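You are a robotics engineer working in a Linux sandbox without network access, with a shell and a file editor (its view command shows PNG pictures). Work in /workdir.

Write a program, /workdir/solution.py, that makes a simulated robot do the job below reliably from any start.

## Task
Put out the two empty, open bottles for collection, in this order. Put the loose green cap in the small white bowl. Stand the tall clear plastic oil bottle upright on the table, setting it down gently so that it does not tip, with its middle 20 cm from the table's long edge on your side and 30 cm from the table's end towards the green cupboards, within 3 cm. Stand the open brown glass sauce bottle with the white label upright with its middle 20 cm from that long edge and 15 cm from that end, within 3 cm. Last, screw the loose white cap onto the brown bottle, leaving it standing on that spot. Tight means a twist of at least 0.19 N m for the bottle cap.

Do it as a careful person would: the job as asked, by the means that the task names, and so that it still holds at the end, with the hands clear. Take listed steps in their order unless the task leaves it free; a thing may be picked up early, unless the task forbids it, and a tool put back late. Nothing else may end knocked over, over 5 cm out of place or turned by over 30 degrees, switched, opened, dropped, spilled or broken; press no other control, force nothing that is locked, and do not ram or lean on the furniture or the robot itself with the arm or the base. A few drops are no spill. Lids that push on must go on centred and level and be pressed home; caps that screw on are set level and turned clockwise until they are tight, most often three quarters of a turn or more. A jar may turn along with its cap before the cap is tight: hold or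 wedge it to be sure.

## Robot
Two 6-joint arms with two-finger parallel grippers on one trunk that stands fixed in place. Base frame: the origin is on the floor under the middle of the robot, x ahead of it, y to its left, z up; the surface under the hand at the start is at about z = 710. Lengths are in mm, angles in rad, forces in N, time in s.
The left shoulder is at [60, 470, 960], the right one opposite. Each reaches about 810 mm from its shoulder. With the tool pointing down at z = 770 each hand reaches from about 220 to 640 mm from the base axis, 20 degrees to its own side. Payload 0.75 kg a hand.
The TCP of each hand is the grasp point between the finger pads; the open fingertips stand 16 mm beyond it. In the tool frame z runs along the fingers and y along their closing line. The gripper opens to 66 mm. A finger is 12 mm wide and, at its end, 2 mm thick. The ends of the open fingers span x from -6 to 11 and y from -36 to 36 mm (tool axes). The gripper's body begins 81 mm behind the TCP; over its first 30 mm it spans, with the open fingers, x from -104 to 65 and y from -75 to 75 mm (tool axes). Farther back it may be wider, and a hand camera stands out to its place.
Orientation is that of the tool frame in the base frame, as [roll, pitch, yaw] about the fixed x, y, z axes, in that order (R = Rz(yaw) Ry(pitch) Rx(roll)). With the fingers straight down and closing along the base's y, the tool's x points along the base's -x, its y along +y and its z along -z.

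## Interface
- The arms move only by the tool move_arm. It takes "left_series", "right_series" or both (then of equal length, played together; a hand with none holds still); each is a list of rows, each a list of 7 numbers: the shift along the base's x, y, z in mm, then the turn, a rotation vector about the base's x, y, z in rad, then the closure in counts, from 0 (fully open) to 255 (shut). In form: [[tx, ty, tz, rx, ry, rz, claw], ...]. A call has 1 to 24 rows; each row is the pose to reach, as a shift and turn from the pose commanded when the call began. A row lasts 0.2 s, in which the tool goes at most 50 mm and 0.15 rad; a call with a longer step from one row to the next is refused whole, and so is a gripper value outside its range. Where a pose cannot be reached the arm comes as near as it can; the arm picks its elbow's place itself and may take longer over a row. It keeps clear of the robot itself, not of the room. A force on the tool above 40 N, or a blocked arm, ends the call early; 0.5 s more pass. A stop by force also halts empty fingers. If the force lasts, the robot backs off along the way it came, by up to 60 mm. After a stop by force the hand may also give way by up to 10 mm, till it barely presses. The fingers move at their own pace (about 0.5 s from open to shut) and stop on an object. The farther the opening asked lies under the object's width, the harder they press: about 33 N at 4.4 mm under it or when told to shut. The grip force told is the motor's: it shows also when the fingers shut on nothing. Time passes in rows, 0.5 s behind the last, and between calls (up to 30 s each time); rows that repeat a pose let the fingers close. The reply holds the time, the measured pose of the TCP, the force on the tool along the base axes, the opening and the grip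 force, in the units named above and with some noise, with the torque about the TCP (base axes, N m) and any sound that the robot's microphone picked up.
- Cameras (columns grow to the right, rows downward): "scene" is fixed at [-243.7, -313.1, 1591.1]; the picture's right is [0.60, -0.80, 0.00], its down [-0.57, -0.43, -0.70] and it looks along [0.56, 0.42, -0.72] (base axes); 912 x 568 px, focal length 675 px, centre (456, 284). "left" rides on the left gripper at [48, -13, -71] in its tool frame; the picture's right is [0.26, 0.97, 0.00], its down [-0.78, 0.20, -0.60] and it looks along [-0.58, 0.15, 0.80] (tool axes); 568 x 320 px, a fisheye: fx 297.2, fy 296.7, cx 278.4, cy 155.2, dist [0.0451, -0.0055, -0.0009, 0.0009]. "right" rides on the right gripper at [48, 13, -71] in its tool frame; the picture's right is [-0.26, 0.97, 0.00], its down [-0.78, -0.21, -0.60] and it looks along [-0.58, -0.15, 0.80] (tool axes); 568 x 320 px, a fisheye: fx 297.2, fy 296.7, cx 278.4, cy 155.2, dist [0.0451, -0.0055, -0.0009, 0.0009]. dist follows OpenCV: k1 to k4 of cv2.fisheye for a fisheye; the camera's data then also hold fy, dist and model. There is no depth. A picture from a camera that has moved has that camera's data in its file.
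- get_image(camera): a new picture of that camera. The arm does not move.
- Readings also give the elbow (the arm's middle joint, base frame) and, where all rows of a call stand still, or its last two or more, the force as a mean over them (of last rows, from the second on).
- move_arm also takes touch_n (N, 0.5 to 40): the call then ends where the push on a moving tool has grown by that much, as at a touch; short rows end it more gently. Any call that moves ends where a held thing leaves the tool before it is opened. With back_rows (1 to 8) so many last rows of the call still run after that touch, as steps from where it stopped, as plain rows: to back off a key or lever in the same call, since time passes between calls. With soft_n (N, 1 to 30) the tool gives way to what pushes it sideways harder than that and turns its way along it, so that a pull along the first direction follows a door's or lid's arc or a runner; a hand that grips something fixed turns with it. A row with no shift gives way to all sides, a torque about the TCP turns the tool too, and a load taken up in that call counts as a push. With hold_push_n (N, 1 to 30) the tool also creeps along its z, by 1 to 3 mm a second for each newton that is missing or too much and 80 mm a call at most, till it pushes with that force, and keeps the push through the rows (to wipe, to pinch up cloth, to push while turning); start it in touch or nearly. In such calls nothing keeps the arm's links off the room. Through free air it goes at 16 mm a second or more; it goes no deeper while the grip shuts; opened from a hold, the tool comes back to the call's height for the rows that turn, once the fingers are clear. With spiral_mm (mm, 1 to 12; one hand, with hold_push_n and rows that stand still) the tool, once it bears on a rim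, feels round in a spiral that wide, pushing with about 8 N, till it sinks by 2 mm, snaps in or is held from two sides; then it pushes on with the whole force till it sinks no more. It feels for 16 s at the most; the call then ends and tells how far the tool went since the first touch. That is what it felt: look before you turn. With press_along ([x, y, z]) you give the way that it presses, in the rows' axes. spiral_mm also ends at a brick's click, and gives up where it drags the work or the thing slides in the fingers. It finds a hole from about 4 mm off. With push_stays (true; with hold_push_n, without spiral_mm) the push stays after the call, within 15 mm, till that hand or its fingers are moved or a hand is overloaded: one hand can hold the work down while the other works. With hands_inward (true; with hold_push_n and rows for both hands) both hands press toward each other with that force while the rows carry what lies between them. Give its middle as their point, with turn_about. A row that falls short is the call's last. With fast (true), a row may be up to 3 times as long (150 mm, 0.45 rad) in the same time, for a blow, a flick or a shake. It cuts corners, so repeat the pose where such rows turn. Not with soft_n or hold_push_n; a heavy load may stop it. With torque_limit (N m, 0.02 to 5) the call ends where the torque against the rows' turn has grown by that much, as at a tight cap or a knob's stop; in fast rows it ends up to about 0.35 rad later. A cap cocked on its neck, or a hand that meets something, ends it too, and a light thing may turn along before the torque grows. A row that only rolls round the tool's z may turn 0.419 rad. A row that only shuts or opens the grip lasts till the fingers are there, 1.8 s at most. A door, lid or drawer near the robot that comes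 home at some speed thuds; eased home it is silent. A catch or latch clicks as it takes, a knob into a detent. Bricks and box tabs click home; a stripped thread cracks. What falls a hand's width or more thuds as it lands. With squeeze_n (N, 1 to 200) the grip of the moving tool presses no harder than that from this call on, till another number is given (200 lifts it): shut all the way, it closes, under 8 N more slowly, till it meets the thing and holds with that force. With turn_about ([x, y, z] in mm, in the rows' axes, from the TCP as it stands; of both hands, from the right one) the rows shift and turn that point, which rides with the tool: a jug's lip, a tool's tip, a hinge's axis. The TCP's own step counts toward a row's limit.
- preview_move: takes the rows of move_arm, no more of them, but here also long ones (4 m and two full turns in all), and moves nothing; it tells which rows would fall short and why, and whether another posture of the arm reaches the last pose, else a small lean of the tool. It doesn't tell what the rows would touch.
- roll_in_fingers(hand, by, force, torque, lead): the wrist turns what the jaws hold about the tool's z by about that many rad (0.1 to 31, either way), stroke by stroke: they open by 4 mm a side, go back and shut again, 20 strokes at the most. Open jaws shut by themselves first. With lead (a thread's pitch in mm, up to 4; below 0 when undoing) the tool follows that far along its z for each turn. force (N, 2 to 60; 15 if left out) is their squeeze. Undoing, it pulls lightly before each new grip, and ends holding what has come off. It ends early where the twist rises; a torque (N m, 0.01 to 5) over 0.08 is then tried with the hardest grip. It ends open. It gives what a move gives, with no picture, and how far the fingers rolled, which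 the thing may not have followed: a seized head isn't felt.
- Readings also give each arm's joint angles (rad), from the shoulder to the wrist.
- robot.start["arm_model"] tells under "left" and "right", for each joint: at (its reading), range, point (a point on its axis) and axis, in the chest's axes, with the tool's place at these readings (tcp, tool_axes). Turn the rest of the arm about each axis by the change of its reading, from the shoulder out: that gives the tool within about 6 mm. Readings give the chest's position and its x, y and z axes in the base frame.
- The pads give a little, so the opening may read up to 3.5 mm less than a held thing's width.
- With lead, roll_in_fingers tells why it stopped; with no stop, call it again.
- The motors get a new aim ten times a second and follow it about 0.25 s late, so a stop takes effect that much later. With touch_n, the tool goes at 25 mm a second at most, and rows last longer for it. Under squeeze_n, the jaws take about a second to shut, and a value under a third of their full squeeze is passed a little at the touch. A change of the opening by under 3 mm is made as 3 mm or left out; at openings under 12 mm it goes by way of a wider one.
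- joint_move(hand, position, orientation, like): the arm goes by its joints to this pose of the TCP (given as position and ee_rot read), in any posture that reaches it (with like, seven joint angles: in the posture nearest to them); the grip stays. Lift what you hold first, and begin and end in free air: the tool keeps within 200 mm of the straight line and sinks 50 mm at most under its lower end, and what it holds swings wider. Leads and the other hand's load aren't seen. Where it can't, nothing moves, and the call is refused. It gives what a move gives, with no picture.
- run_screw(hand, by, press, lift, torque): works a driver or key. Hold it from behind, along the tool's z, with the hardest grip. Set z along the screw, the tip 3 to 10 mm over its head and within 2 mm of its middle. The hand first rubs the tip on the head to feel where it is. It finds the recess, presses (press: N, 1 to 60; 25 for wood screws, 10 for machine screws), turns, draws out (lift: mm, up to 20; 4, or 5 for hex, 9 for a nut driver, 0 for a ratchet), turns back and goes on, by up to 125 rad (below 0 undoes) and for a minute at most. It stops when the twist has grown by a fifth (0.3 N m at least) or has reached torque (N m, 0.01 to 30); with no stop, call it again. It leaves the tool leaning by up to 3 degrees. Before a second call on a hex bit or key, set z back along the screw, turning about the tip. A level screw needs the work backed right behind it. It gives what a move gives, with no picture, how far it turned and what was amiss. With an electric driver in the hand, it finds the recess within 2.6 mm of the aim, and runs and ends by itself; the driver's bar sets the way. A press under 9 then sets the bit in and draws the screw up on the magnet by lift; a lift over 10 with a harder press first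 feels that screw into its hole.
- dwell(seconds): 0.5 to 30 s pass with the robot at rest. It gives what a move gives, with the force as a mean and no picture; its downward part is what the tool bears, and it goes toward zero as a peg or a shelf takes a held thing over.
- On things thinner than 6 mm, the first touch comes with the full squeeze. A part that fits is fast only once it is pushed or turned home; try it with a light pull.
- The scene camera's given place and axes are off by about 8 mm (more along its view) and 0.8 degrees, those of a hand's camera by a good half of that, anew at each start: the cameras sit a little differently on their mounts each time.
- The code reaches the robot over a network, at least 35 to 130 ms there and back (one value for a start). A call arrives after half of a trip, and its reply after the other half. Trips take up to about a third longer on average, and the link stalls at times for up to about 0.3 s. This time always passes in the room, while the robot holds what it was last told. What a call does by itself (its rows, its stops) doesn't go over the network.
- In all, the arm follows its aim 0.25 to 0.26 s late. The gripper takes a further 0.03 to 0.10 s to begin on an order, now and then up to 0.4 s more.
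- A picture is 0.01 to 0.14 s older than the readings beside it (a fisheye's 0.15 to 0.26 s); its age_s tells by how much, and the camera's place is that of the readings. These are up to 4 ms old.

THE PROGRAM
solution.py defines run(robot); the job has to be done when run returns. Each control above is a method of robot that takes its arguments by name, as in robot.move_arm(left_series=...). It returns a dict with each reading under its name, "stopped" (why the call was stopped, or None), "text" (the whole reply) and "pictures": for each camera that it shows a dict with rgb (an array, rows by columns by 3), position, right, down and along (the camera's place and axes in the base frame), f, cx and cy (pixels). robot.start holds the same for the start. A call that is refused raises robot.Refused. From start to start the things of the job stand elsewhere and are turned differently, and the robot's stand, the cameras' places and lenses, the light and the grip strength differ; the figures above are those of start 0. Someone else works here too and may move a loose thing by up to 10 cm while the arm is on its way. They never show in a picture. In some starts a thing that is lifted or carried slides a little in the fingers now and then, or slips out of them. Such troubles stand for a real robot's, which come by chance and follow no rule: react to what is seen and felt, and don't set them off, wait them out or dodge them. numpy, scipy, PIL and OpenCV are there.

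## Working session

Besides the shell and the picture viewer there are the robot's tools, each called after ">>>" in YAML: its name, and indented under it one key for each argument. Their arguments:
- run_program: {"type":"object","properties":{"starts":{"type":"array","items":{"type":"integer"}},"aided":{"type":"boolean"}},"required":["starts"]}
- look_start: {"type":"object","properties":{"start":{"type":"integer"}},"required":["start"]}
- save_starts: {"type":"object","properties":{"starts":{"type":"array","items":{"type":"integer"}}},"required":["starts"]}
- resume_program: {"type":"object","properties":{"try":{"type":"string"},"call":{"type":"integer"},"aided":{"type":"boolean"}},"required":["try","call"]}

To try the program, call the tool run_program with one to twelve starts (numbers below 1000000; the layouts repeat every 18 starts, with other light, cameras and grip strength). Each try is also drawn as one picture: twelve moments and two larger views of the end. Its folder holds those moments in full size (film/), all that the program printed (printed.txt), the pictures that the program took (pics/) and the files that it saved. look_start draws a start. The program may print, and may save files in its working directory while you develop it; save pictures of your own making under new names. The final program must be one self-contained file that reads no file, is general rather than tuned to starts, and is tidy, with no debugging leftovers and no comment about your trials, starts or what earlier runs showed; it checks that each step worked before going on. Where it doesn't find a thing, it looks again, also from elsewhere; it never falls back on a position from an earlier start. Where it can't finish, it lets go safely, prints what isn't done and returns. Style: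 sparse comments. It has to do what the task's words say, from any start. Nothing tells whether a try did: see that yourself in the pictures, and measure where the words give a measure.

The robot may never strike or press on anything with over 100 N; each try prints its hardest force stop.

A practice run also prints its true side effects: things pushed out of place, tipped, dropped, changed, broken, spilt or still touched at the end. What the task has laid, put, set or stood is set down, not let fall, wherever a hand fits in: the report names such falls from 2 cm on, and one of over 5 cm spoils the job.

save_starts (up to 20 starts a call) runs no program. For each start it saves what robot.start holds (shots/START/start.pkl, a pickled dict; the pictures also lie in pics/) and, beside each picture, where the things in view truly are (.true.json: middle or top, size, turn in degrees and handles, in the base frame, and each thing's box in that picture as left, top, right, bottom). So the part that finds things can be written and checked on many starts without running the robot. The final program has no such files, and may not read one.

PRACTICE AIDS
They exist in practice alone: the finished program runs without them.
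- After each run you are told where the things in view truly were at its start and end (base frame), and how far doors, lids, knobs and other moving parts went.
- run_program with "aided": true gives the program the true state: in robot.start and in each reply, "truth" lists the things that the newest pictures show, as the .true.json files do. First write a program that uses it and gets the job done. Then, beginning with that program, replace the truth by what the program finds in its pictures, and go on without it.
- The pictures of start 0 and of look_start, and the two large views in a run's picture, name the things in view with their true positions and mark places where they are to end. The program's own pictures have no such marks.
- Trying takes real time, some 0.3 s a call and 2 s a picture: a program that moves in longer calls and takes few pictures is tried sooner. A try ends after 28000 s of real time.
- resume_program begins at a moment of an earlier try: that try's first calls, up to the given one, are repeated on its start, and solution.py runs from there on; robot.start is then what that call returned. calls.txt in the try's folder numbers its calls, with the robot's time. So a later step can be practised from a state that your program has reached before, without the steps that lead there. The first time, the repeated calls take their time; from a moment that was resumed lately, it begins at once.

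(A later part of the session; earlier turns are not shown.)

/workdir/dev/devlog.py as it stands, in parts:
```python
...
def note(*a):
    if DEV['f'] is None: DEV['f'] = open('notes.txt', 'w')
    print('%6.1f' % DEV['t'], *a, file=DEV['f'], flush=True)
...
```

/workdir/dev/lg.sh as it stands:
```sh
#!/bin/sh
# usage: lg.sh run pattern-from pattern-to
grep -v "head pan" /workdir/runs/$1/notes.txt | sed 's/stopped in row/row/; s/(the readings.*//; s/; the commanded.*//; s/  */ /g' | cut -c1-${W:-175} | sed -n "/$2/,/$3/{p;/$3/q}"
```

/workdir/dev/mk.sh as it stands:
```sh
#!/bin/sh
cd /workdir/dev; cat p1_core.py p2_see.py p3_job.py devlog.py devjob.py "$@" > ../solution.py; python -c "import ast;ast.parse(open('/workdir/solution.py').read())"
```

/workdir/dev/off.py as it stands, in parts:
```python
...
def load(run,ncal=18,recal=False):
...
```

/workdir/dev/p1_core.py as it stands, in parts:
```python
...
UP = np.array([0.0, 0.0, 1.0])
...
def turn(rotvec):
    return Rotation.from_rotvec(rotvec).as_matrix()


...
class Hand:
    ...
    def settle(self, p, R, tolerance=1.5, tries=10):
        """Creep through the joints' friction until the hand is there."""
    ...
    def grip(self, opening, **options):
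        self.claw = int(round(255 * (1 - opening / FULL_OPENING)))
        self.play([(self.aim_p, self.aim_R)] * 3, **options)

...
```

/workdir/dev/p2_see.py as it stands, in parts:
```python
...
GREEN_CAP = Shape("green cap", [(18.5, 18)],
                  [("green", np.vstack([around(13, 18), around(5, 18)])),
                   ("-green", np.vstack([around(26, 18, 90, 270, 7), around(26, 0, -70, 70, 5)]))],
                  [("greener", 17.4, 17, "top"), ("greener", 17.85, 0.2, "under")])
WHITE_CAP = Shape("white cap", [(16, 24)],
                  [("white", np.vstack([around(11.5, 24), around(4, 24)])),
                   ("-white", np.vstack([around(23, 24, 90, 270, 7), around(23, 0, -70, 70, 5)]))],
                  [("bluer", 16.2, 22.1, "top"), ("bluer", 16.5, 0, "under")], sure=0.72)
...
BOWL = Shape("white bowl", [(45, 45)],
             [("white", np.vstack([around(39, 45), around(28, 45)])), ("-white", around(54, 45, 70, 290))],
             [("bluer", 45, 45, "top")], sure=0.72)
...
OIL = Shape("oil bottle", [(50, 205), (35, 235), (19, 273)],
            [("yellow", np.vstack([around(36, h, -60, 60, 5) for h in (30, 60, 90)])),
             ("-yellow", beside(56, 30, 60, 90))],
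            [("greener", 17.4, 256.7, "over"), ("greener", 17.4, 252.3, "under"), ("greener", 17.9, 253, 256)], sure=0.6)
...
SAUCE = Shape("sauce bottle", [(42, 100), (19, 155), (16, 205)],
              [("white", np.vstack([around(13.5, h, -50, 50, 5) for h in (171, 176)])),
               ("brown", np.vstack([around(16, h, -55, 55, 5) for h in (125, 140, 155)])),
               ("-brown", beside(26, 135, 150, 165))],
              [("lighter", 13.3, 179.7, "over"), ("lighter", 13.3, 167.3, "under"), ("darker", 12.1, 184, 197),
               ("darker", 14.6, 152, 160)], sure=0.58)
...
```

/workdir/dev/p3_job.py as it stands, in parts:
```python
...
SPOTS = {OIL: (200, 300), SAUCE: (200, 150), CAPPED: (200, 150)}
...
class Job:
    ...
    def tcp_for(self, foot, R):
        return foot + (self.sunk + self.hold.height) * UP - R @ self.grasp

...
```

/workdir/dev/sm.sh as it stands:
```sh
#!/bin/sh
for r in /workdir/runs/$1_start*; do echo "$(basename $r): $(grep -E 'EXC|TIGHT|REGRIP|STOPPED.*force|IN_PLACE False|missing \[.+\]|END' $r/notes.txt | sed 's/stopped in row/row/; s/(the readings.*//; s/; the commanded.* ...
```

>>> run_program:
  starts: [13,28,38,39,40,41]
  aided: true

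```text
start 13: the program ran to its end; ended at 566 s after 382 calls; force stops 0; side effects: none; picture: runs/028_start13/film.png
truly, at the start (base frame, mm): lid middle [330.0, 120.0, 719.0], turned -90.0 degrees; small bowl middle [422.0, 260.0, 732.0], turned -113.0 degrees; sunflower oil bottle middle [580.0, 40.0, 846.0], turned -90.0 degrees; arm mounting strip top [340.0, 400.0, 710.0], turned -90.0 degrees; fish sauce bottle middle [492.0, -89.0, 810.0], turned -62.0 degrees; wooden pestle middle [630.0, 329.0, 850.0], turned -69.0 degrees; wooden mortar middle [610.0, 300.0, 794.0], turned 150.0 degrees; bottle cap middle [340.0, -190.0, 722.0], turned -90.0 degrees; chopping board middle [610.0, 320.0, 729.0], turned -90.0 degrees; non-slip mat middle [607.0, 308.0, 712.0], turned -90.0 degrees
truly, at the end (base frame, mm): lid middle [423.0, 259.0, 726.0], turned -70.0 degrees; small bowl middle [421.0, 260.0, 732.0], turned -114.0 degrees; sunflower oil bottle middle [403.0, 42.0, 847.0], turned -100.0 degrees; arm mounting strip top [340.0, 400.0, 710.0], turned -90.0 degrees; fish sauce bottle middle [402.0, -98.0, 810.0], turned -69.0 degrees; bottle cap middle [402.0, -98.0, 903.0], turned -170.0 degrees; wooden pestle middle [630.0, 329.0, 850.0], turned -69.0 degrees
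truly, parts that move: dial turns from 0 (shut) to 355 (open) degrees: 0 at the start, 0 to 0 on the way, 0 at the end; gas knob turns from 0 (shut) to 100 (open) degrees: 0 at the start, 0 to 0 on the way, 0 at the end; kitchen scale tare button slides from 0 (shut) to 2 (open) mm: -0 at the start, -0 to -0 on the way, -0 at the end
Trouble: the sauce bottle has slid in the fingers.
All steps are done.

start 28: the program ran to its end; ended at 497 s after 349 calls; force stops 0; side effects: none; picture: runs/028_start28/film.png
truly, at the start (base frame, mm): lid middle [280.0, 70.0, 719.0], turned -90.0 degrees; small bowl middle [323.0, 297.0, 732.0], turned 78.0 degrees; sunflower oil bottle middle [530.0, -10.0, 846.0], turned -90.0 degrees; arm mounting strip top [290.0, 350.0, 710.0], turned -90.0 degrees; fish sauce bottle middle [641.0, -164.0, 810.0], turned -154.0 degrees; bottle cap middle [290.0, -240.0, 722.0], turned -90.0 degrees; wooden pestle middle [580.0, 279.0, 850.0], turned -69.0 degrees; wooden mortar middle [560.0, 250.0, 794.0], turned 150.0 degrees; chopping board middle [560.0, 270.0, 729.0], turned -90.0 degrees; non-slip mat middle [557.0, 258.0, 712.0], turned -90.0 degrees
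truly, at the end (base frame, mm): lid middle [325.0, 297.0, 726.0], turned -80.0 degrees; small bowl middle [325.0, 295.0, 732.0], turned 74.0 degrees; sunflower oil bottle middle [353.0, 1.0, 846.0], turned -76.0 degrees; arm mounting strip top [290.0, 350.0, 710.0], turned -90.0 degrees; fish sauce bottle middle [354.0, -149.0, 810.0], turned 130.0 degrees; bottle cap middle [354.0, -149.0, 903.0], turned -5.0 degrees; wooden pestle middle [580.0, 279.0, 850.0], turned -69.0 degrees; gas knob middle [459.0, 638.0, 761.0], turned to 0.0 degrees (shut 0.0, open 100.0); wooden mortar middle [560.0, 250.0, 794.0], turned 150.0 degrees
truly, parts that move: dial turns from 0 (shut) to 355 (open) degrees: 0 at the start, 0 to 0 on the way, 0 at the end; gas knob turns from 0 (shut) to 100 (open) degrees: 0 at the start, 0 to 0 on the way, 0 at the end; kitchen scale tare button slides from 0 (shut) to 2 (open) mm: -0 at the start, -0 to -0 on the way, -0 at the end; cartridge cover turns from 0 (shut) to 100 (open) degrees: -0 at the start, -0 to -0 on the way, -0 at the end
All steps are done.

start 38: the program ran to its end; ended at 423 s after 308 calls; force stops 0; side effects: none; picture: runs/028_start38/film.png
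truly, at the start (base frame, mm): lid middle [330.0, 170.0, 719.0], turned -90.0 degrees; small bowl middle [422.0, 242.0, 732.0], turned 161.0 degrees; sunflower oil bottle middle [580.0, 90.0, 846.0], turned -90.0 degrees; arm mounting strip top [340.0, 450.0, 710.0], turned -90.0 degrees; fish sauce bottle middle [488.0, -48.0, 810.0], turned 79.0 degrees; bottle cap middle [340.0, -140.0, 722.0], turned -90.0 degrees
truly, at the end (base frame, mm): lid middle [424.0, 241.0, 726.0], turned -133.0 degrees; small bowl middle [422.0, 242.0, 732.0], turned 160.0 degrees; sunflower oil bottle middle [405.0, 104.0, 846.0], turned -99.0 degrees; arm mounting strip top [340.0, 450.0, 710.0], turned -90.0 degrees; fish sauce bottle middle [400.0, -50.0, 810.0], turned 78.0 degrees; bottle cap middle [400.0, -50.0, 903.0], turned 99.0 degrees; wooden pestle middle [630.0, 379.0, 850.0], turned -69.0 degrees
truly, parts that move: dial turns from 0 (shut) to 355 (open) degrees: 0 at the start, 0 to 0 on the way, 0 at the end; kitchen scale tare button slides from 0 (shut) to 2 (open) mm: -0 at the start, -0 to -0 on the way, -0 at the end
All steps are done.

start 39: the program ran to its end; ended at 440 s after 309 calls; force stops 0; side effects: none; picture: runs/028_start39/film.png
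truly, at the start (base frame, mm): lid middle [289.0, 70.0, 719.0], turned -90.0 degrees; small bowl middle [383.0, 264.0, 732.0], turned 115.0 degrees; sunflower oil bottle middle [539.0, -10.0, 846.0], turned -90.0 degrees; arm mounting strip top [390.0, 350.0, 710.0], turned -90.0 degrees; fish sauce bottle middle [522.0, -196.0, 810.0], turned -95.0 degrees; bottle cap middle [390.0, -240.0, 722.0], turned -90.0 degrees; wooden pestle middle [589.0, 279.0, 851.0], turned -69.0 degrees; wooden mortar middle [569.0, 250.0, 794.0], turned 150.0 degrees; chopping board middle [569.0, 270.0, 729.0], turned -90.0 degrees; non-slip mat middle [566.0, 258.0, 712.0], turned -90.0 degrees
truly, at the end (base frame, mm): lid middle [385.0, 263.0, 726.0], turned -85.0 degrees; small bowl middle [383.0, 265.0, 732.0], turned 115.0 degrees; sunflower oil bottle middle [452.0, -4.0, 846.0], turned -83.0 degrees; arm mounting strip top [390.0, 350.0, 710.0], turned -90.0 degrees; fish sauce bottle middle [453.0, -148.0, 810.0], turned -123.0 degrees; bottle cap middle [453.0, -148.0, 903.0], turned 42.0 degrees; wooden pestle middle [589.0, 279.0, 851.0], turned -69.0 degrees
truly, parts that move: gas knob turns from 0 (shut) to 100 (open) degrees: 0 at the start, 0 to 0 on the way, 0 at the end; dial turns from 0 (shut) to 355 (open) degrees: 0 at the start, 0 to 0 on the way, 0 at the end; kitchen scale tare button slides from 0 (shut) to 2 (open) mm: -0 at the start, -0 to -0 on the way, -0 at the end; cartridge cover turns from 0 (shut) to 100 (open) degrees: -0 at the start, -0 to -0 on the way, -0 at the end
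All steps are done.

start 40: the program ran to its end; ended at 445 s after 316 calls; force stops 0; side effects: none; picture: runs/028_start40/film.png
truly, at the start (base frame, mm): lid middle [351.0, 20.0, 719.0], turned -90.0 degrees; small bowl middle [342.0, 179.0, 732.0], turned -23.0 degrees; sunflower oil bottle middle [601.0, -60.0, 846.0], turned -90.0 degrees; arm mounting strip top [440.0, 300.0, 710.0], turned -90.0 degrees; fish sauce bottle middle [596.0, -236.0, 810.0], turned 169.0 degrees; bottle cap middle [440.0, -290.0, 722.0], turned -90.0 degrees; wooden pestle middle [651.0, 229.0, 851.0], turned -69.0 degrees
truly, at the end (base frame, mm): lid middle [344.0, 176.0, 726.0], turned -78.0 degrees; small bowl middle [342.0, 179.0, 732.0], turned -22.0 degrees; sunflower oil bottle middle [502.0, -45.0, 846.0], turned -83.0 degrees; arm mounting strip top [440.0, 300.0, 710.0], turned -90.0 degrees; fish sauce bottle middle [498.0, -198.0, 810.0], turned 154.0 degrees; bottle cap middle [498.0, -198.0, 903.0], turned 55.0 degrees
truly, parts that move: gas knob turns from 0 (shut) to 100 (open) degrees: 0 at the start, 0 to 0 on the way, 0 at the end; dial turns from 0 (shut) to 355 (open) degrees: 0 at the start, 0 to 0 on the way, 0 at the end; kitchen scale tare button slides from 0 (shut) to 2 (open) mm: -0 at the start, -0 to -0 on the way, -0 at the end
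All steps are done.

start 41: the program ran to its end; ended at 431 s after 326 calls; force stops 0; side effects: none; picture: runs/028_start41/film.png
truly, at the start (base frame, mm): lid middle [330.0, 120.0, 719.0], turned -90.0 degrees; small bowl middle [367.0, 310.0, 732.0], turned -20.0 degrees; sunflower oil bottle middle [580.0, 40.0, 846.0], turned -90.0 degrees; arm mounting strip top [340.0, 400.0, 710.0], turned -90.0 degrees; fish sauce bottle middle [620.0, -141.0, 810.0], turned -28.0 degrees; bottle cap middle [340.0, -190.0, 722.0], turned -90.0 degrees; wooden pestle middle [630.0, 329.0, 850.0], turned -69.0 degrees; wooden mortar middle [610.0, 300.0, 794.0], turned 150.0 degrees; chopping board middle [610.0, 320.0, 729.0], turned -90.0 degrees
truly, at the end (base frame, mm): lid middle [369.0, 308.0, 726.0], turned -65.0 degrees; small bowl middle [367.0, 309.0, 732.0], turned -19.0 degrees; sunflower oil bottle middle [401.0, 52.0, 846.0], turned -100.0 degrees; arm mounting strip top [340.0, 400.0, 710.0], turned -90.0 degrees; fish sauce bottle middle [403.0, -94.0, 810.0], turned -8.0 degrees; bottle cap middle [403.0, -94.0, 903.0], turned 102.0 degrees; wooden pestle middle [630.0, 329.0, 850.0], turned -69.0 degrees
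truly, parts that move: gas knob turns from 0 (shut) to 100 (open) degrees: 0 at the start, 0 to 0 on the way, 0 at the end; kitchen scale tare button slides from 0 (shut) to 2 (open) mm: -0 at the start, -0 to -0 on the way, -0 at the end; dial turns from 0 (shut) to 355 (open) degrees: 0 at the start, 0 to 0 on the way, 0 at the end
All steps are done.
```

```bash
cd /workdir/dev; ls ../runs | tail -6; ./sm.sh $(ls ../runs | tail -1 | cut -d_ -f1)
```

```text
028_start13
028_start28
028_start38
028_start39
028_start40
028_start41
028_start13:  252.4 EXC check_hold ('the sauce bottle has slid in the fingers') call 174| 526.5 TIGHT True turned 4.82 true cap angle 262| 565.9 END call 383 cpu 50 MB 489|
028_start28:  427.4 REGRIPPED call 311| 448.7 TIGHT True turned 6.70 true cap angle 263| 497.2 END call 350 cpu 38 MB 393|
028_start38:  380.4 TIGHT True turned 4.72 true cap angle 264| 422.6 END call 309 cpu 36 MB 386|
028_start39:  390.8 TIGHT True turned 5.43 true cap angle 263| 440.3 END call 310 cpu 37 MB 394|
028_start40:  394.5 TIGHT True turned 5.21 true cap angle 263| 445.2 END call 317 cpu 37 MB 387|
028_start41:  388.4 TIGHT True turned 4.77 true cap angle 265| 431.3 END call 327 cpu 37 MB 386|
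```

```bash
cd /workdir/dev; cat > hooks.py <<'EOF'

# ======== fault injection (dev only)
BOWLS = {(422,242):2,(383,264):3,(342,179):4,(367,310):5,(338,174):6,(368,291):7,(294,261):11,(316,264):12,(331,337):14,(336,246):15,(287,287):16,(344,248):17,(426,255):0,(274,199):1}
DONE = set()
def once(key):
    if key in DONE: return False
    DONE.add(key); note('INJECT', key); return True
def before(cls, name, f):
    g = getattr(cls, name)
    def h(self, *a, **k):
        r = f(self, *a, **k)
        return g(self, *(a if r is None else r), **k)
    setattr(cls, name, h)
def lies():
    D = {GREEN_CAP: (50, -40), OIL: (-30, 50), SAUCE: (30, -60), WHITE_CAP: (-35, 20)}
    def take(s, hand, shape, R):
        if shape in D and once('lie ' + shape.name): s.feet[shape] = s.feet[shape] + [*D[shape], 0]
    before(Job, 'take', take)
    def route(s, hand, goal, *a):
        if s.held is GREEN_CAP and once('lie bowl'):
            s.feet[BOWL] = s.feet[BOWL] + [-50, -30, 0]; return (hand, s.feet[BOWL], *a)
    before(Job, 'route', route)
    def seat(s, hand, R):
        if once('lie neck'): s.feet[SAUCE] = s.feet[SAUCE] + [30, 25, 0]
    before(Job, 'seat_cap', seat)
def drops(spec):
    count = {}
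    def check(s, hand, *a):
        count[s.held] = count.get(s.held, 0) + 1
        if spec.get(s.held) == count[s.held] and once('drop ' + s.held.name):
            hand.grip(s.hold.width + 4); hand.grip(0)
    before(Job, 'check_hold', check)
def cocked(angle, axis=0):
    def lower(s, hand, foot):
        if s.held is WHITE_CAP and foot[2] > 800 and once('cock'):
            R = turn(angle * hand.R[:, axis]) @ hand.R
            hand.settle(s.tcp_for(foot + 28 * UP, R) + 15 * (UP + R[:, 2]) * [1, 1, 0], R, 1.0)
            return (hand, foot + 15 * (UP + R[:, 2]) * [1, 1, 0])
    before(Job, 'lower', lower)
def restand():
    SPOTS[SAUCE] = (170, 100)
_run2 = run
def run(robot):
    bowl = [t for t in robot.start['truth'] if t['name'] == 'small bowl'][0]['centre']
    SCENES[BOWLS[int(bowl[0]), int(bowl[1])]]()
    _run2(robot)
EOF
cat > sc.py <<'EOF'
SCENES = {2: lies, 3: lambda: drops({GREEN_CAP: 6, WHITE_CAP: 3}), 4: lambda: drops({WHITE_CAP: 4, GREEN_CAP: 3}), 5: lambda: drops({OIL: 4, SAUCE: 4, WHITE_CAP: 6}),
          6: lambda: cocked(0.2), 7: restand}
EOF
./mk.sh hooks.py sc.py
```

```text
(no output)
```

>>> run_program:
  starts: [38,39,40,41,42,43]
  aided: true

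```text
start 38: the program ran to its end; ended at 756 s after 490 calls; force stops 0; side effects: none; picture: runs/029_start38/film.png
truly, at the start (base frame, mm): lid middle [330.0, 170.0, 719.0], turned -90.0 degrees; small bowl middle [422.0, 242.0, 732.0], turned 161.0 degrees; sunflower oil bottle middle [580.0, 90.0, 846.0], turned -90.0 degrees; arm mounting strip top [340.0, 450.0, 710.0], turned -90.0 degrees; fish sauce bottle middle [488.0, -48.0, 810.0], turned 79.0 degrees; bottle cap middle [340.0, -140.0, 722.0], turned -90.0 degrees
truly, at the end (base frame, mm): lid middle [425.0, 241.0, 726.0], turned -133.0 degrees; small bowl middle [423.0, 242.0, 732.0], turned 160.0 degrees; sunflower oil bottle middle [405.0, 100.0, 846.0], turned -100.0 degrees; arm mounting strip top [340.0, 450.0, 710.0], turned -90.0 degrees; fish sauce bottle middle [399.0, -49.0, 810.0], turned 25.0 degrees; bottle cap middle [399.0, -49.0, 903.0], turned 129.0 degrees; wooden pestle middle [630.0, 379.0, 850.0], turned -69.0 degrees
truly, parts that move: dial turns from 0 (shut) to 355 (open) degrees: 0 at the start, 0 to 0 on the way, 0 at the end; kitchen scale tare button slides from 0 (shut) to 2 (open) mm: -0 at the start, -0 to -0 on the way, -0 at the end
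Trouble: the green cap is not seen where it was.
Trouble: the sauce bottle is not seen where it was.
Trouble: the right hand cannot reach [430. -23. 970.].
All steps are done.

start 39: the program ran to its end; ended at 819 s after 511 calls; force stops 0; side effects: none; picture: runs/029_start39/film.png
truly, at the start (base frame, mm): lid middle [289.0, 70.0, 719.0], turned -90.0 degrees; small bowl middle [383.0, 264.0, 732.0], turned 115.0 degrees; sunflower oil bottle middle [539.0, -10.0, 846.0], turned -90.0 degrees; arm mounting strip top [390.0, 350.0, 710.0], turned -90.0 degrees; fish sauce bottle middle [522.0, -196.0, 810.0], turned -95.0 degrees; bottle cap middle [390.0, -240.0, 722.0], turned -90.0 degrees; wooden pestle middle [589.0, 279.0, 851.0], turned -69.0 degrees; wooden mortar middle [569.0, 250.0, 794.0], turned 150.0 degrees; chopping board middle [569.0, 270.0, 729.0], turned -90.0 degrees; non-slip mat middle [566.0, 258.0, 712.0], turned -90.0 degrees
truly, at the end (base frame, mm): lid middle [386.0, 262.0, 726.0], turned -29.0 degrees; small bowl middle [384.0, 264.0, 732.0], turned 115.0 degrees; sunflower oil bottle middle [447.0, 0.0, 846.0], turned -84.0 degrees; arm mounting strip top [390.0, 350.0, 710.0], turned -90.0 degrees; fish sauce bottle middle [451.0, -152.0, 810.0], turned -111.0 degrees; bottle cap middle [451.0, -152.0, 903.0], turned -95.0 degrees; wooden pestle middle [589.0, 279.0, 851.0], turned -69.0 degrees
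truly, parts that move: gas knob turns from 0 (shut) to 100 (open) degrees: 0 at the start, 0 to 0 on the way, 0 at the end; dial turns from 0 (shut) to 355 (open) degrees: 0 at the start, 0 to 0 on the way, 0 at the end; kitchen scale tare button slides from 0 (shut) to 2 (open) mm: -0 at the start, -0 to -0 on the way, -0 at the end; cartridge cover turns from 0 (shut) to 100 (open) degrees: -0 at the start, -0 to -0 on the way, -0 at the end
Trouble: the green cap slipped out of the fingers.
Trouble: the sauce bottle has slid in the fingers.
Trouble: the white cap slipped out of the fingers.
All steps are done.

start 40: the program ran to its end; ended at 685 s after 434 calls; force stops 0; side effects: none; picture: runs/029_start40/film.png
truly, at the start (base frame, mm): lid middle [351.0, 20.0, 719.0], turned -90.0 degrees; small bowl middle [342.0, 179.0, 732.0], turned -23.0 degrees; sunflower oil bottle middle [601.0, -60.0, 846.0], turned -90.0 degrees; arm mounting strip top [440.0, 300.0, 710.0], turned -90.0 degrees; fish sauce bottle middle [596.0, -236.0, 810.0], turned 169.0 degrees; bottle cap middle [440.0, -290.0, 722.0], turned -90.0 degrees; wooden pestle middle [651.0, 229.0, 851.0], turned -69.0 degrees
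truly, at the end (base frame, mm): lid middle [345.0, 177.0, 726.0], turned -77.0 degrees; small bowl middle [342.0, 179.0, 732.0], turned -22.0 degrees; sunflower oil bottle middle [504.0, -47.0, 846.0], turned -83.0 degrees; arm mounting strip top [440.0, 300.0, 710.0], turned -90.0 degrees; fish sauce bottle middle [503.0, -200.0, 810.0], turned 168.0 degrees; bottle cap middle [503.0, -200.0, 903.0], turned 172.0 degrees
truly, parts that move: gas knob turns from 0 (shut) to 100 (open) degrees: 0 at the start, 0 to 0 on the way, 0 at the end; dial turns from 0 (shut) to 355 (open) degrees: 0 at the start, 0 to 0 on the way, 0 at the end; kitchen scale tare button slides from 0 (shut) to 2 (open) mm: -0 at the start, -0 to -0 on the way, -0 at the end
Trouble: the green cap slipped out of the fingers.
Trouble: the white cap slipped out of the fingers.
All steps are done.

start 41: the program ran to its end; ended at 838 s after 516 calls; force stops 0; side effects: none; picture: runs/029_start41/film.png
truly, at the start (base frame, mm): lid middle [330.0, 120.0, 719.0], turned -90.0 degrees; small bowl middle [367.0, 310.0, 732.0], turned -20.0 degrees; sunflower oil bottle middle [580.0, 40.0, 846.0], turned -90.0 degrees; arm mounting strip top [340.0, 400.0, 710.0], turned -90.0 degrees; fish sauce bottle middle [620.0, -141.0, 810.0], turned -28.0 degrees; bottle cap middle [340.0, -190.0, 722.0], turned -90.0 degrees; wooden pestle middle [630.0, 329.0, 850.0], turned -69.0 degrees; wooden mortar middle [610.0, 300.0, 794.0], turned 150.0 degrees; chopping board middle [610.0, 320.0, 729.0], turned -90.0 degrees
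truly, at the end (base frame, mm): lid middle [367.0, 309.0, 726.0], turned -66.0 degrees; small bowl middle [368.0, 309.0, 732.0], turned -21.0 degrees; sunflower oil bottle middle [407.0, 53.0, 846.0], turned -100.0 degrees; arm mounting strip top [340.0, 400.0, 710.0], turned -90.0 degrees; fish sauce bottle middle [404.0, -95.0, 810.0], turned 1.0 degrees; wooden pestle middle [630.0, 329.0, 850.0], turned -69.0 degrees
truly, parts that move: dial turns from 0 (shut) to 355 (open) degrees: 0 at the start, 0 to 0 on the way, 0 at the end; gas knob turns from 0 (shut) to 100 (open) degrees: 0 at the start, 0 to 0 on the way, 0 at the end; kitchen scale tare button slides from 0 (shut) to 2 (open) mm: -0 at the start, -0 to -0 on the way, -0 at the end
Trouble: the oil bottle has slid in the fingers.
Trouble: the sauce bottle has slid in the fingers.
Trouble: the white cap slipped out of the fingers.
Stopping: the white cap was not found standing on the table.
Not done: screw the white cap tight.

start 42: the program ran to its end; ended at 466 s after 336 calls; force stops 0; side effects: none; picture: runs/029_start42/film.png
truly, at the start (base frame, mm): lid middle [243.0, 120.0, 719.0], turned -90.0 degrees; small bowl middle [338.0, 174.0, 732.0], turned 21.0 degrees; sunflower oil bottle middle [493.0, 40.0, 846.0], turned -90.0 degrees; arm mounting strip top [340.0, 400.0, 710.0], turned -90.0 degrees; fish sauce bottle middle [583.0, -202.0, 810.0], turned 129.0 degrees; bottle cap middle [340.0, -190.0, 722.0], turned -90.0 degrees; wooden pestle middle [543.0, 329.0, 851.0], turned -69.0 degrees; wooden mortar middle [523.0, 300.0, 794.0], turned 150.0 degrees; chopping board middle [523.0, 320.0, 729.0], turned -90.0 degrees; non-slip mat middle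 [520.0, 308.0, 712.0], turned -90.0 degrees
truly, at the end (base frame, mm): lid middle [339.0, 172.0, 726.0], turned 172.0 degrees; small bowl middle [340.0, 171.0, 732.0], turned 21.0 degrees; sunflower oil bottle middle [401.0, 48.0, 847.0], turned -96.0 degrees; arm mounting strip top [340.0, 400.0, 710.0], turned -90.0 degrees; fish sauce bottle middle [398.0, -96.0, 810.0], turned 138.0 degrees; wooden pestle middle [543.0, 329.0, 851.0], turned -69.0 degrees; bottle cap middle [398.0, -96.0, 903.0], turned 88.0 degrees; wooden mortar middle [523.0, 300.0, 794.0], turned 150.0 degrees
truly, parts that move: dial turns from 0 (shut) to 355 (open) degrees: 0 at the start, 0 to 0 on the way, 0 at the end; kitchen scale tare button slides from 0 (shut) to 2 (open) mm: -0 at the start, -0 to -0 on the way, -0 at the end
All steps are done.

start 43: the program ran to its end; ended at 575 s after 431 calls; force stops 0; side effects: none; picture: runs/029_start43/film.png
truly, at the start (base frame, mm): lid middle [301.0, 70.0, 719.0], turned -90.0 degrees; small bowl middle [368.0, 291.0, 732.0], turned 11.0 degrees; sunflower oil bottle middle [551.0, -10.0, 846.0], turned -90.0 degrees; arm mounting strip top [390.0, 350.0, 710.0], turned -90.0 degrees; fish sauce bottle middle [579.0, -160.0, 810.0], turned 152.0 degrees; wooden pestle middle [601.0, 279.0, 851.0], turned -69.0 degrees; wooden mortar middle [581.0, 250.0, 794.0], turned 150.0 degrees; chopping board middle [581.0, 270.0, 729.0], turned -90.0 degrees; non-slip mat middle [578.0, 258.0, 712.0], turned -90.0 degrees; bottle cap middle [390.0, -240.0, 722.0], turned -90.0 degrees
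truly, at the end (base frame, mm): lid middle [373.0, 292.0, 726.0], turned -68.0 degrees; small bowl middle [370.0, 291.0, 732.0], turned 11.0 degrees; sunflower oil bottle middle [451.0, 3.0, 846.0], turned -82.0 degrees; arm mounting strip top [390.0, 350.0, 710.0], turned -90.0 degrees; fish sauce bottle middle [448.0, -153.0, 810.0], turned 104.0 degrees; bottle cap middle [448.0, -153.0, 903.0], turned 62.0 degrees; wooden pestle middle [601.0, 279.0, 851.0], turned -69.0 degrees; gas knob middle [480.0, 638.0, 761.0], turned to 0.0 degrees (shut 0.0, open 100.0)
truly, parts that move: gas knob turns from 0 (shut) to 100 (open) degrees: 0 at the start, 0 to 0 on the way, 0 at the end; dial turns from 0 (shut) to 355 (open) degrees: 0 at the start, 0 to 0 on the way, 0 at the end; kitchen scale tare button slides from 0 (shut) to 2 (open) mm: -0 at the start, -0 to -0 on the way, -0 at the end; cartridge cover turns from 0 (shut) to 100 (open) degrees: -0 at the start, -0 to -0 on the way, -0 at the end
All steps are done.
```

```bash
cd /workdir/dev; sed -i "s/'EXC|TIGHT/'INJECT|EXC|TIGHT/" sm.sh; ./sm.sh $(ls ../runs | tail -1 | cut -d_ -f1)
```

```text
029_start38:  86.9 INJECT lie green cap| 113.3 EXC take ('the green cap is not seen where it was') call 51| 210.8 INJECT lie bowl| 248.7 INJECT lie oil bottle| 321.8 INJECT lie sauce bottle| 330.4 EXC take ('the sauce bottle is not seen where it was') call 211| 477.9 INJECT lie white cap| 498.4 INJECT lie neck| 505.3 EXC seat_cap ('the right hand cannot reach [430. -23. 970.]') call 325| 710.6 TIGHT True turned 5.58 true cap angle 261| 755.8 END call 491 cpu 77 MB 524|
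029_start39:  129.4 INJECT drop green cap| 132.3 EXC check_hold ('the green cap slipped out of the fingers') call 69| 376.6 EXC check_hold ('the sauce bottle has slid in the fingers') call 241| 560.0 INJECT drop white cap| 563.0 EXC check_hold ('the white cap slipped out of the fingers') call 358| 769.3 TIGHT True turned 5.11 true cap angle 263| 818.5 END call 512 cpu 84 MB 530|
029_start40:  131.7 INJECT drop green cap| 134.6 EXC check_hold ('the green cap slipped out of the fingers') call 68| 439.4 INJECT drop white cap| 442.1 EXC check_hold ('the white cap slipped out of the fingers') call 287| 630.5 TIGHT True turned 4.97 true cap angle 264| 684.6 END call 435 cpu 68 MB 512|
029_start41:  189.4 INJECT drop oil bottle| 192.0 EXC check_hold ('the oil bottle has slid in the fingers') call 128| 363.4 INJECT drop sauce bottle| 366.0 EXC check_hold ('the sauce bottle has slid in the fingers') call 253| 563.1 INJECT drop white cap| 565.9 EXC check_hold ('the white cap slipped out of the fingers') call 389| 645.7 FIND_ALL missing ['white cap']| 731.6 FIND_ALL missing ['white cap']| 815.5 FIND_ALL missing ['white cap']| 815.5 EXC search ('the white cap was not found standing on the table') call 516| 837.8 END call 517 cpu 117 MB 560|
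029_start42:  348.0 INJECT cock| 425.0 TIGHT True turned 5.07 true cap angle 265| 465.8 END call 337 cpu 39 MB 386|
029_start43:  471.7 REGRIPPED call 355| 482.8 TIGHT True turned 6.09 true cap angle 262| 575.0 END call 432 cpu 43 MB 426|
```

```bash
cd /workdir/dev; W=150 ./lg.sh 029_start42 "INJECT" "TIGHT" | grep -v "lean\|twist" | head -12; W=150 ./lg.sh 029_start38 "INJECT lie bowl" "LOWERED" | grep -v hold; W=150 ./lg.sh 029_start38 "INJECT lie oil" "TOOK"; python - <<'EOF'
import pickle
d=pickle.load(open('/workdir/runs/029_start41/log.pkl','rb'))
for v in d['views']:
    for t in v['truth'] or []:
        if t['name']=='bottle cap' and v['t']>560: print(v['t'],t['centre'],t['tilt'])
EOF
```

```text
 348.0 INJECT cock
 358.1 LOWERED 17.2 [ 397.9 -100.5 934. ] F [ 5.2 5.6 10.1] call 256
 359.7 hold v77 white cap pt [-0.4 -0.6 7.3] w 31.4 foot [402.1 -96.6 935.6] err [-4.9 -7.6 0.6] fit 0.57 true [407. -89. 947.] yaw 17 tilt 11
 363.3 hold v78 white cap pt [-0.3 -0.1 7.6] w 31.4 foot [ 398.2 -103.5 932.1] err [-4.8 -7.5 0.1] fit 0.97 true [403. -96. 944.] yaw 17 tilt 1
 363.3 neck [ 397.5 -103.3] fit 1.0 cap-neck [ 0.6 -0.2 221.6] true [ 1. 0. 222.]
 364.6 hold v79 white cap pt [-0.4 0.1 7.7] w 31.4 foot [ 396.8 -104.3 920.5] err [-5.2 -7.3 -0.5] fit 0.97 true [402. -97. 933.] yaw 17 tilt 1
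 364.6 neck [ 397.8 -103.4] fit 1.0 cap-neck [ -1. -0.9 210.1] true [ 0. -1. 211.]
 364.6 tip 0.0 deg
 377.0 LOWERED -1.7 [ 398.9 -103.2 915.5] F [6.1 6. 9.2] call 279
 377.0 SEATED true [404. -95. 905.] yaw 18 tilt 0 true [404. -95. 810.] yaw 162 tilt 0
 388.3 true [403. -96. 905.] yaw -51 tilt 1 true [403. -96. 810.] yaw 162 tilt 0
 393.2 true [402. -97. 904.] yaw -120 tilt 1 true [403. -96. 810.] yaw 162 tilt 1
 210.8 INJECT lie bowl
 210.8 ROUTE [(329, 169, 764), (343, 183, 764), (357, 196, 764), (371, 210, 764)]
 218.5 spot v44 white bowl [421.8 241.3 710.3] err [-0.2 -0.7 0.3] fit 1.0 true [422. 242. 732.] yaw 161 tilt 0
 220.4 spot v45 white bowl [422.1 241.3 709.7] err [ 0.1 -0.7 -0.3] fit 1.0 true [422. 242. 732.] yaw 161 tilt 0
 232.1 LOWERED -0.8 [426.5 239. 739. ] F [ 5.3 -2.2 21. ] call 129
 248.7 INJECT lie oil bottle
 256.5 spot v50 oil bottle [566. 98.7 715.9] err [-14. 8.7 5.9] fit 0.95 true [580. 90. 846.] yaw -90 tilt 0
 259.0 spot v51 oil bottle [573.5 91.9 713.9] err [-6.5 1.9 3.9] fit 0.95 true [580. 90. 846.] yaw -90 tilt 0
 260.9 spot v52 oil bottle [576.4 90. 712.6] err [-3.6 -0. 2.6] fit 0.95 true [580. 90. 846.] yaw -90 tilt 0
 262.4 spot v53 oil bottle [577. 89.2 712.1] err [-3. -0.8 2.1] fit 0.93 true [580. 90. 846.] yaw -90 tilt 0
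 273.7 spot v54 oil bottle [577.7 89.1 710.8] err [-2.3 -0.9 0.8] fit 0.9 true [580. 90. 846.] yaw -90 tilt 0
 276.9 spot v55 oil bottle [577.4 89.6 712.3] err [-2.6 -0.4 2.3] fit 0.9 true [580. 90. 846.] yaw -90 tilt 0
 278.4 hold v56 oil bottle pt [ 3.2 -0. -1.3] w 30.8 foot [576.6 89.5 714.3] err [-3.4 -0.5 2.3] fit 0.85 true [580. 90. 848.] yaw -90 tilt 0
 278.4 TOOK oil bottle call 168
584.7 [467.0, -80.0, 722.0] 180
587.0 [467.0, -80.0, 722.0] 180
589.5 [467.0, -80.0, 722.0] 180
599.0 [467.0, -80.0, 722.0] 180
601.5 [467.0, -80.0, 722.0] 180
617.0 [467.0, -80.0, 722.0] 180
619.5 [467.0, -80.0, 722.0] 180
623.0 [467.0, -80.0, 722.0] 180
625.7 [467.0, -80.0, 722.0] 180
628.6 [467.0, -80.0, 722.0] 180
631.1 [467.0, -80.0, 722.0] 180
633.5 [467.0, -80.0, 722.0] 180
639.0 [467.0, -80.0, 722.0] 180
645.7 [467.0, -80.0, 722.0] 180
671.0 [467.0, -80.0, 722.0] 180
673.3 [467.0, -80.0, 722.0] 180
685.5 [467.0, -80.0, 722.0] 180
688.0 [467.0, -80.0, 722.0] 180
702.9 [467.0, -80.0, 722.0] 180
705.2 [467.0, -80.0, 722.0] 180
708.7 [467.0, -80.0, 722.0] 180
711.3 [467.0, -80.0, 722.0] 180
714.0 [467.0, -80.0, 722.0] 180
716.5 [467.0, -80.0, 722.0] 180
719.0 [467.0, -80.0, 722.0] 180
724.7 [467.0, -80.0, 722.0] 180
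731.6 [467.0, -80.0, 722.0] 180
753.2 [467.0, -80.0, 722.0] 180
770.5 [467.0, -80.0, 722.0] 180
786.2 [467.0, -80.0, 722.0] 180
788.5 [467.0, -80.0, 722.0] 180
792.1 [467.0, -80.0, 722.0] 180
794.8 [467.0, -80.0, 722.0] 180
802.7 [467.0, -80.0, 722.0] 180
808.6 [467.0, -80.0, 722.0] 180
815.5 [467.0, -80.0, 722.0] 180
```

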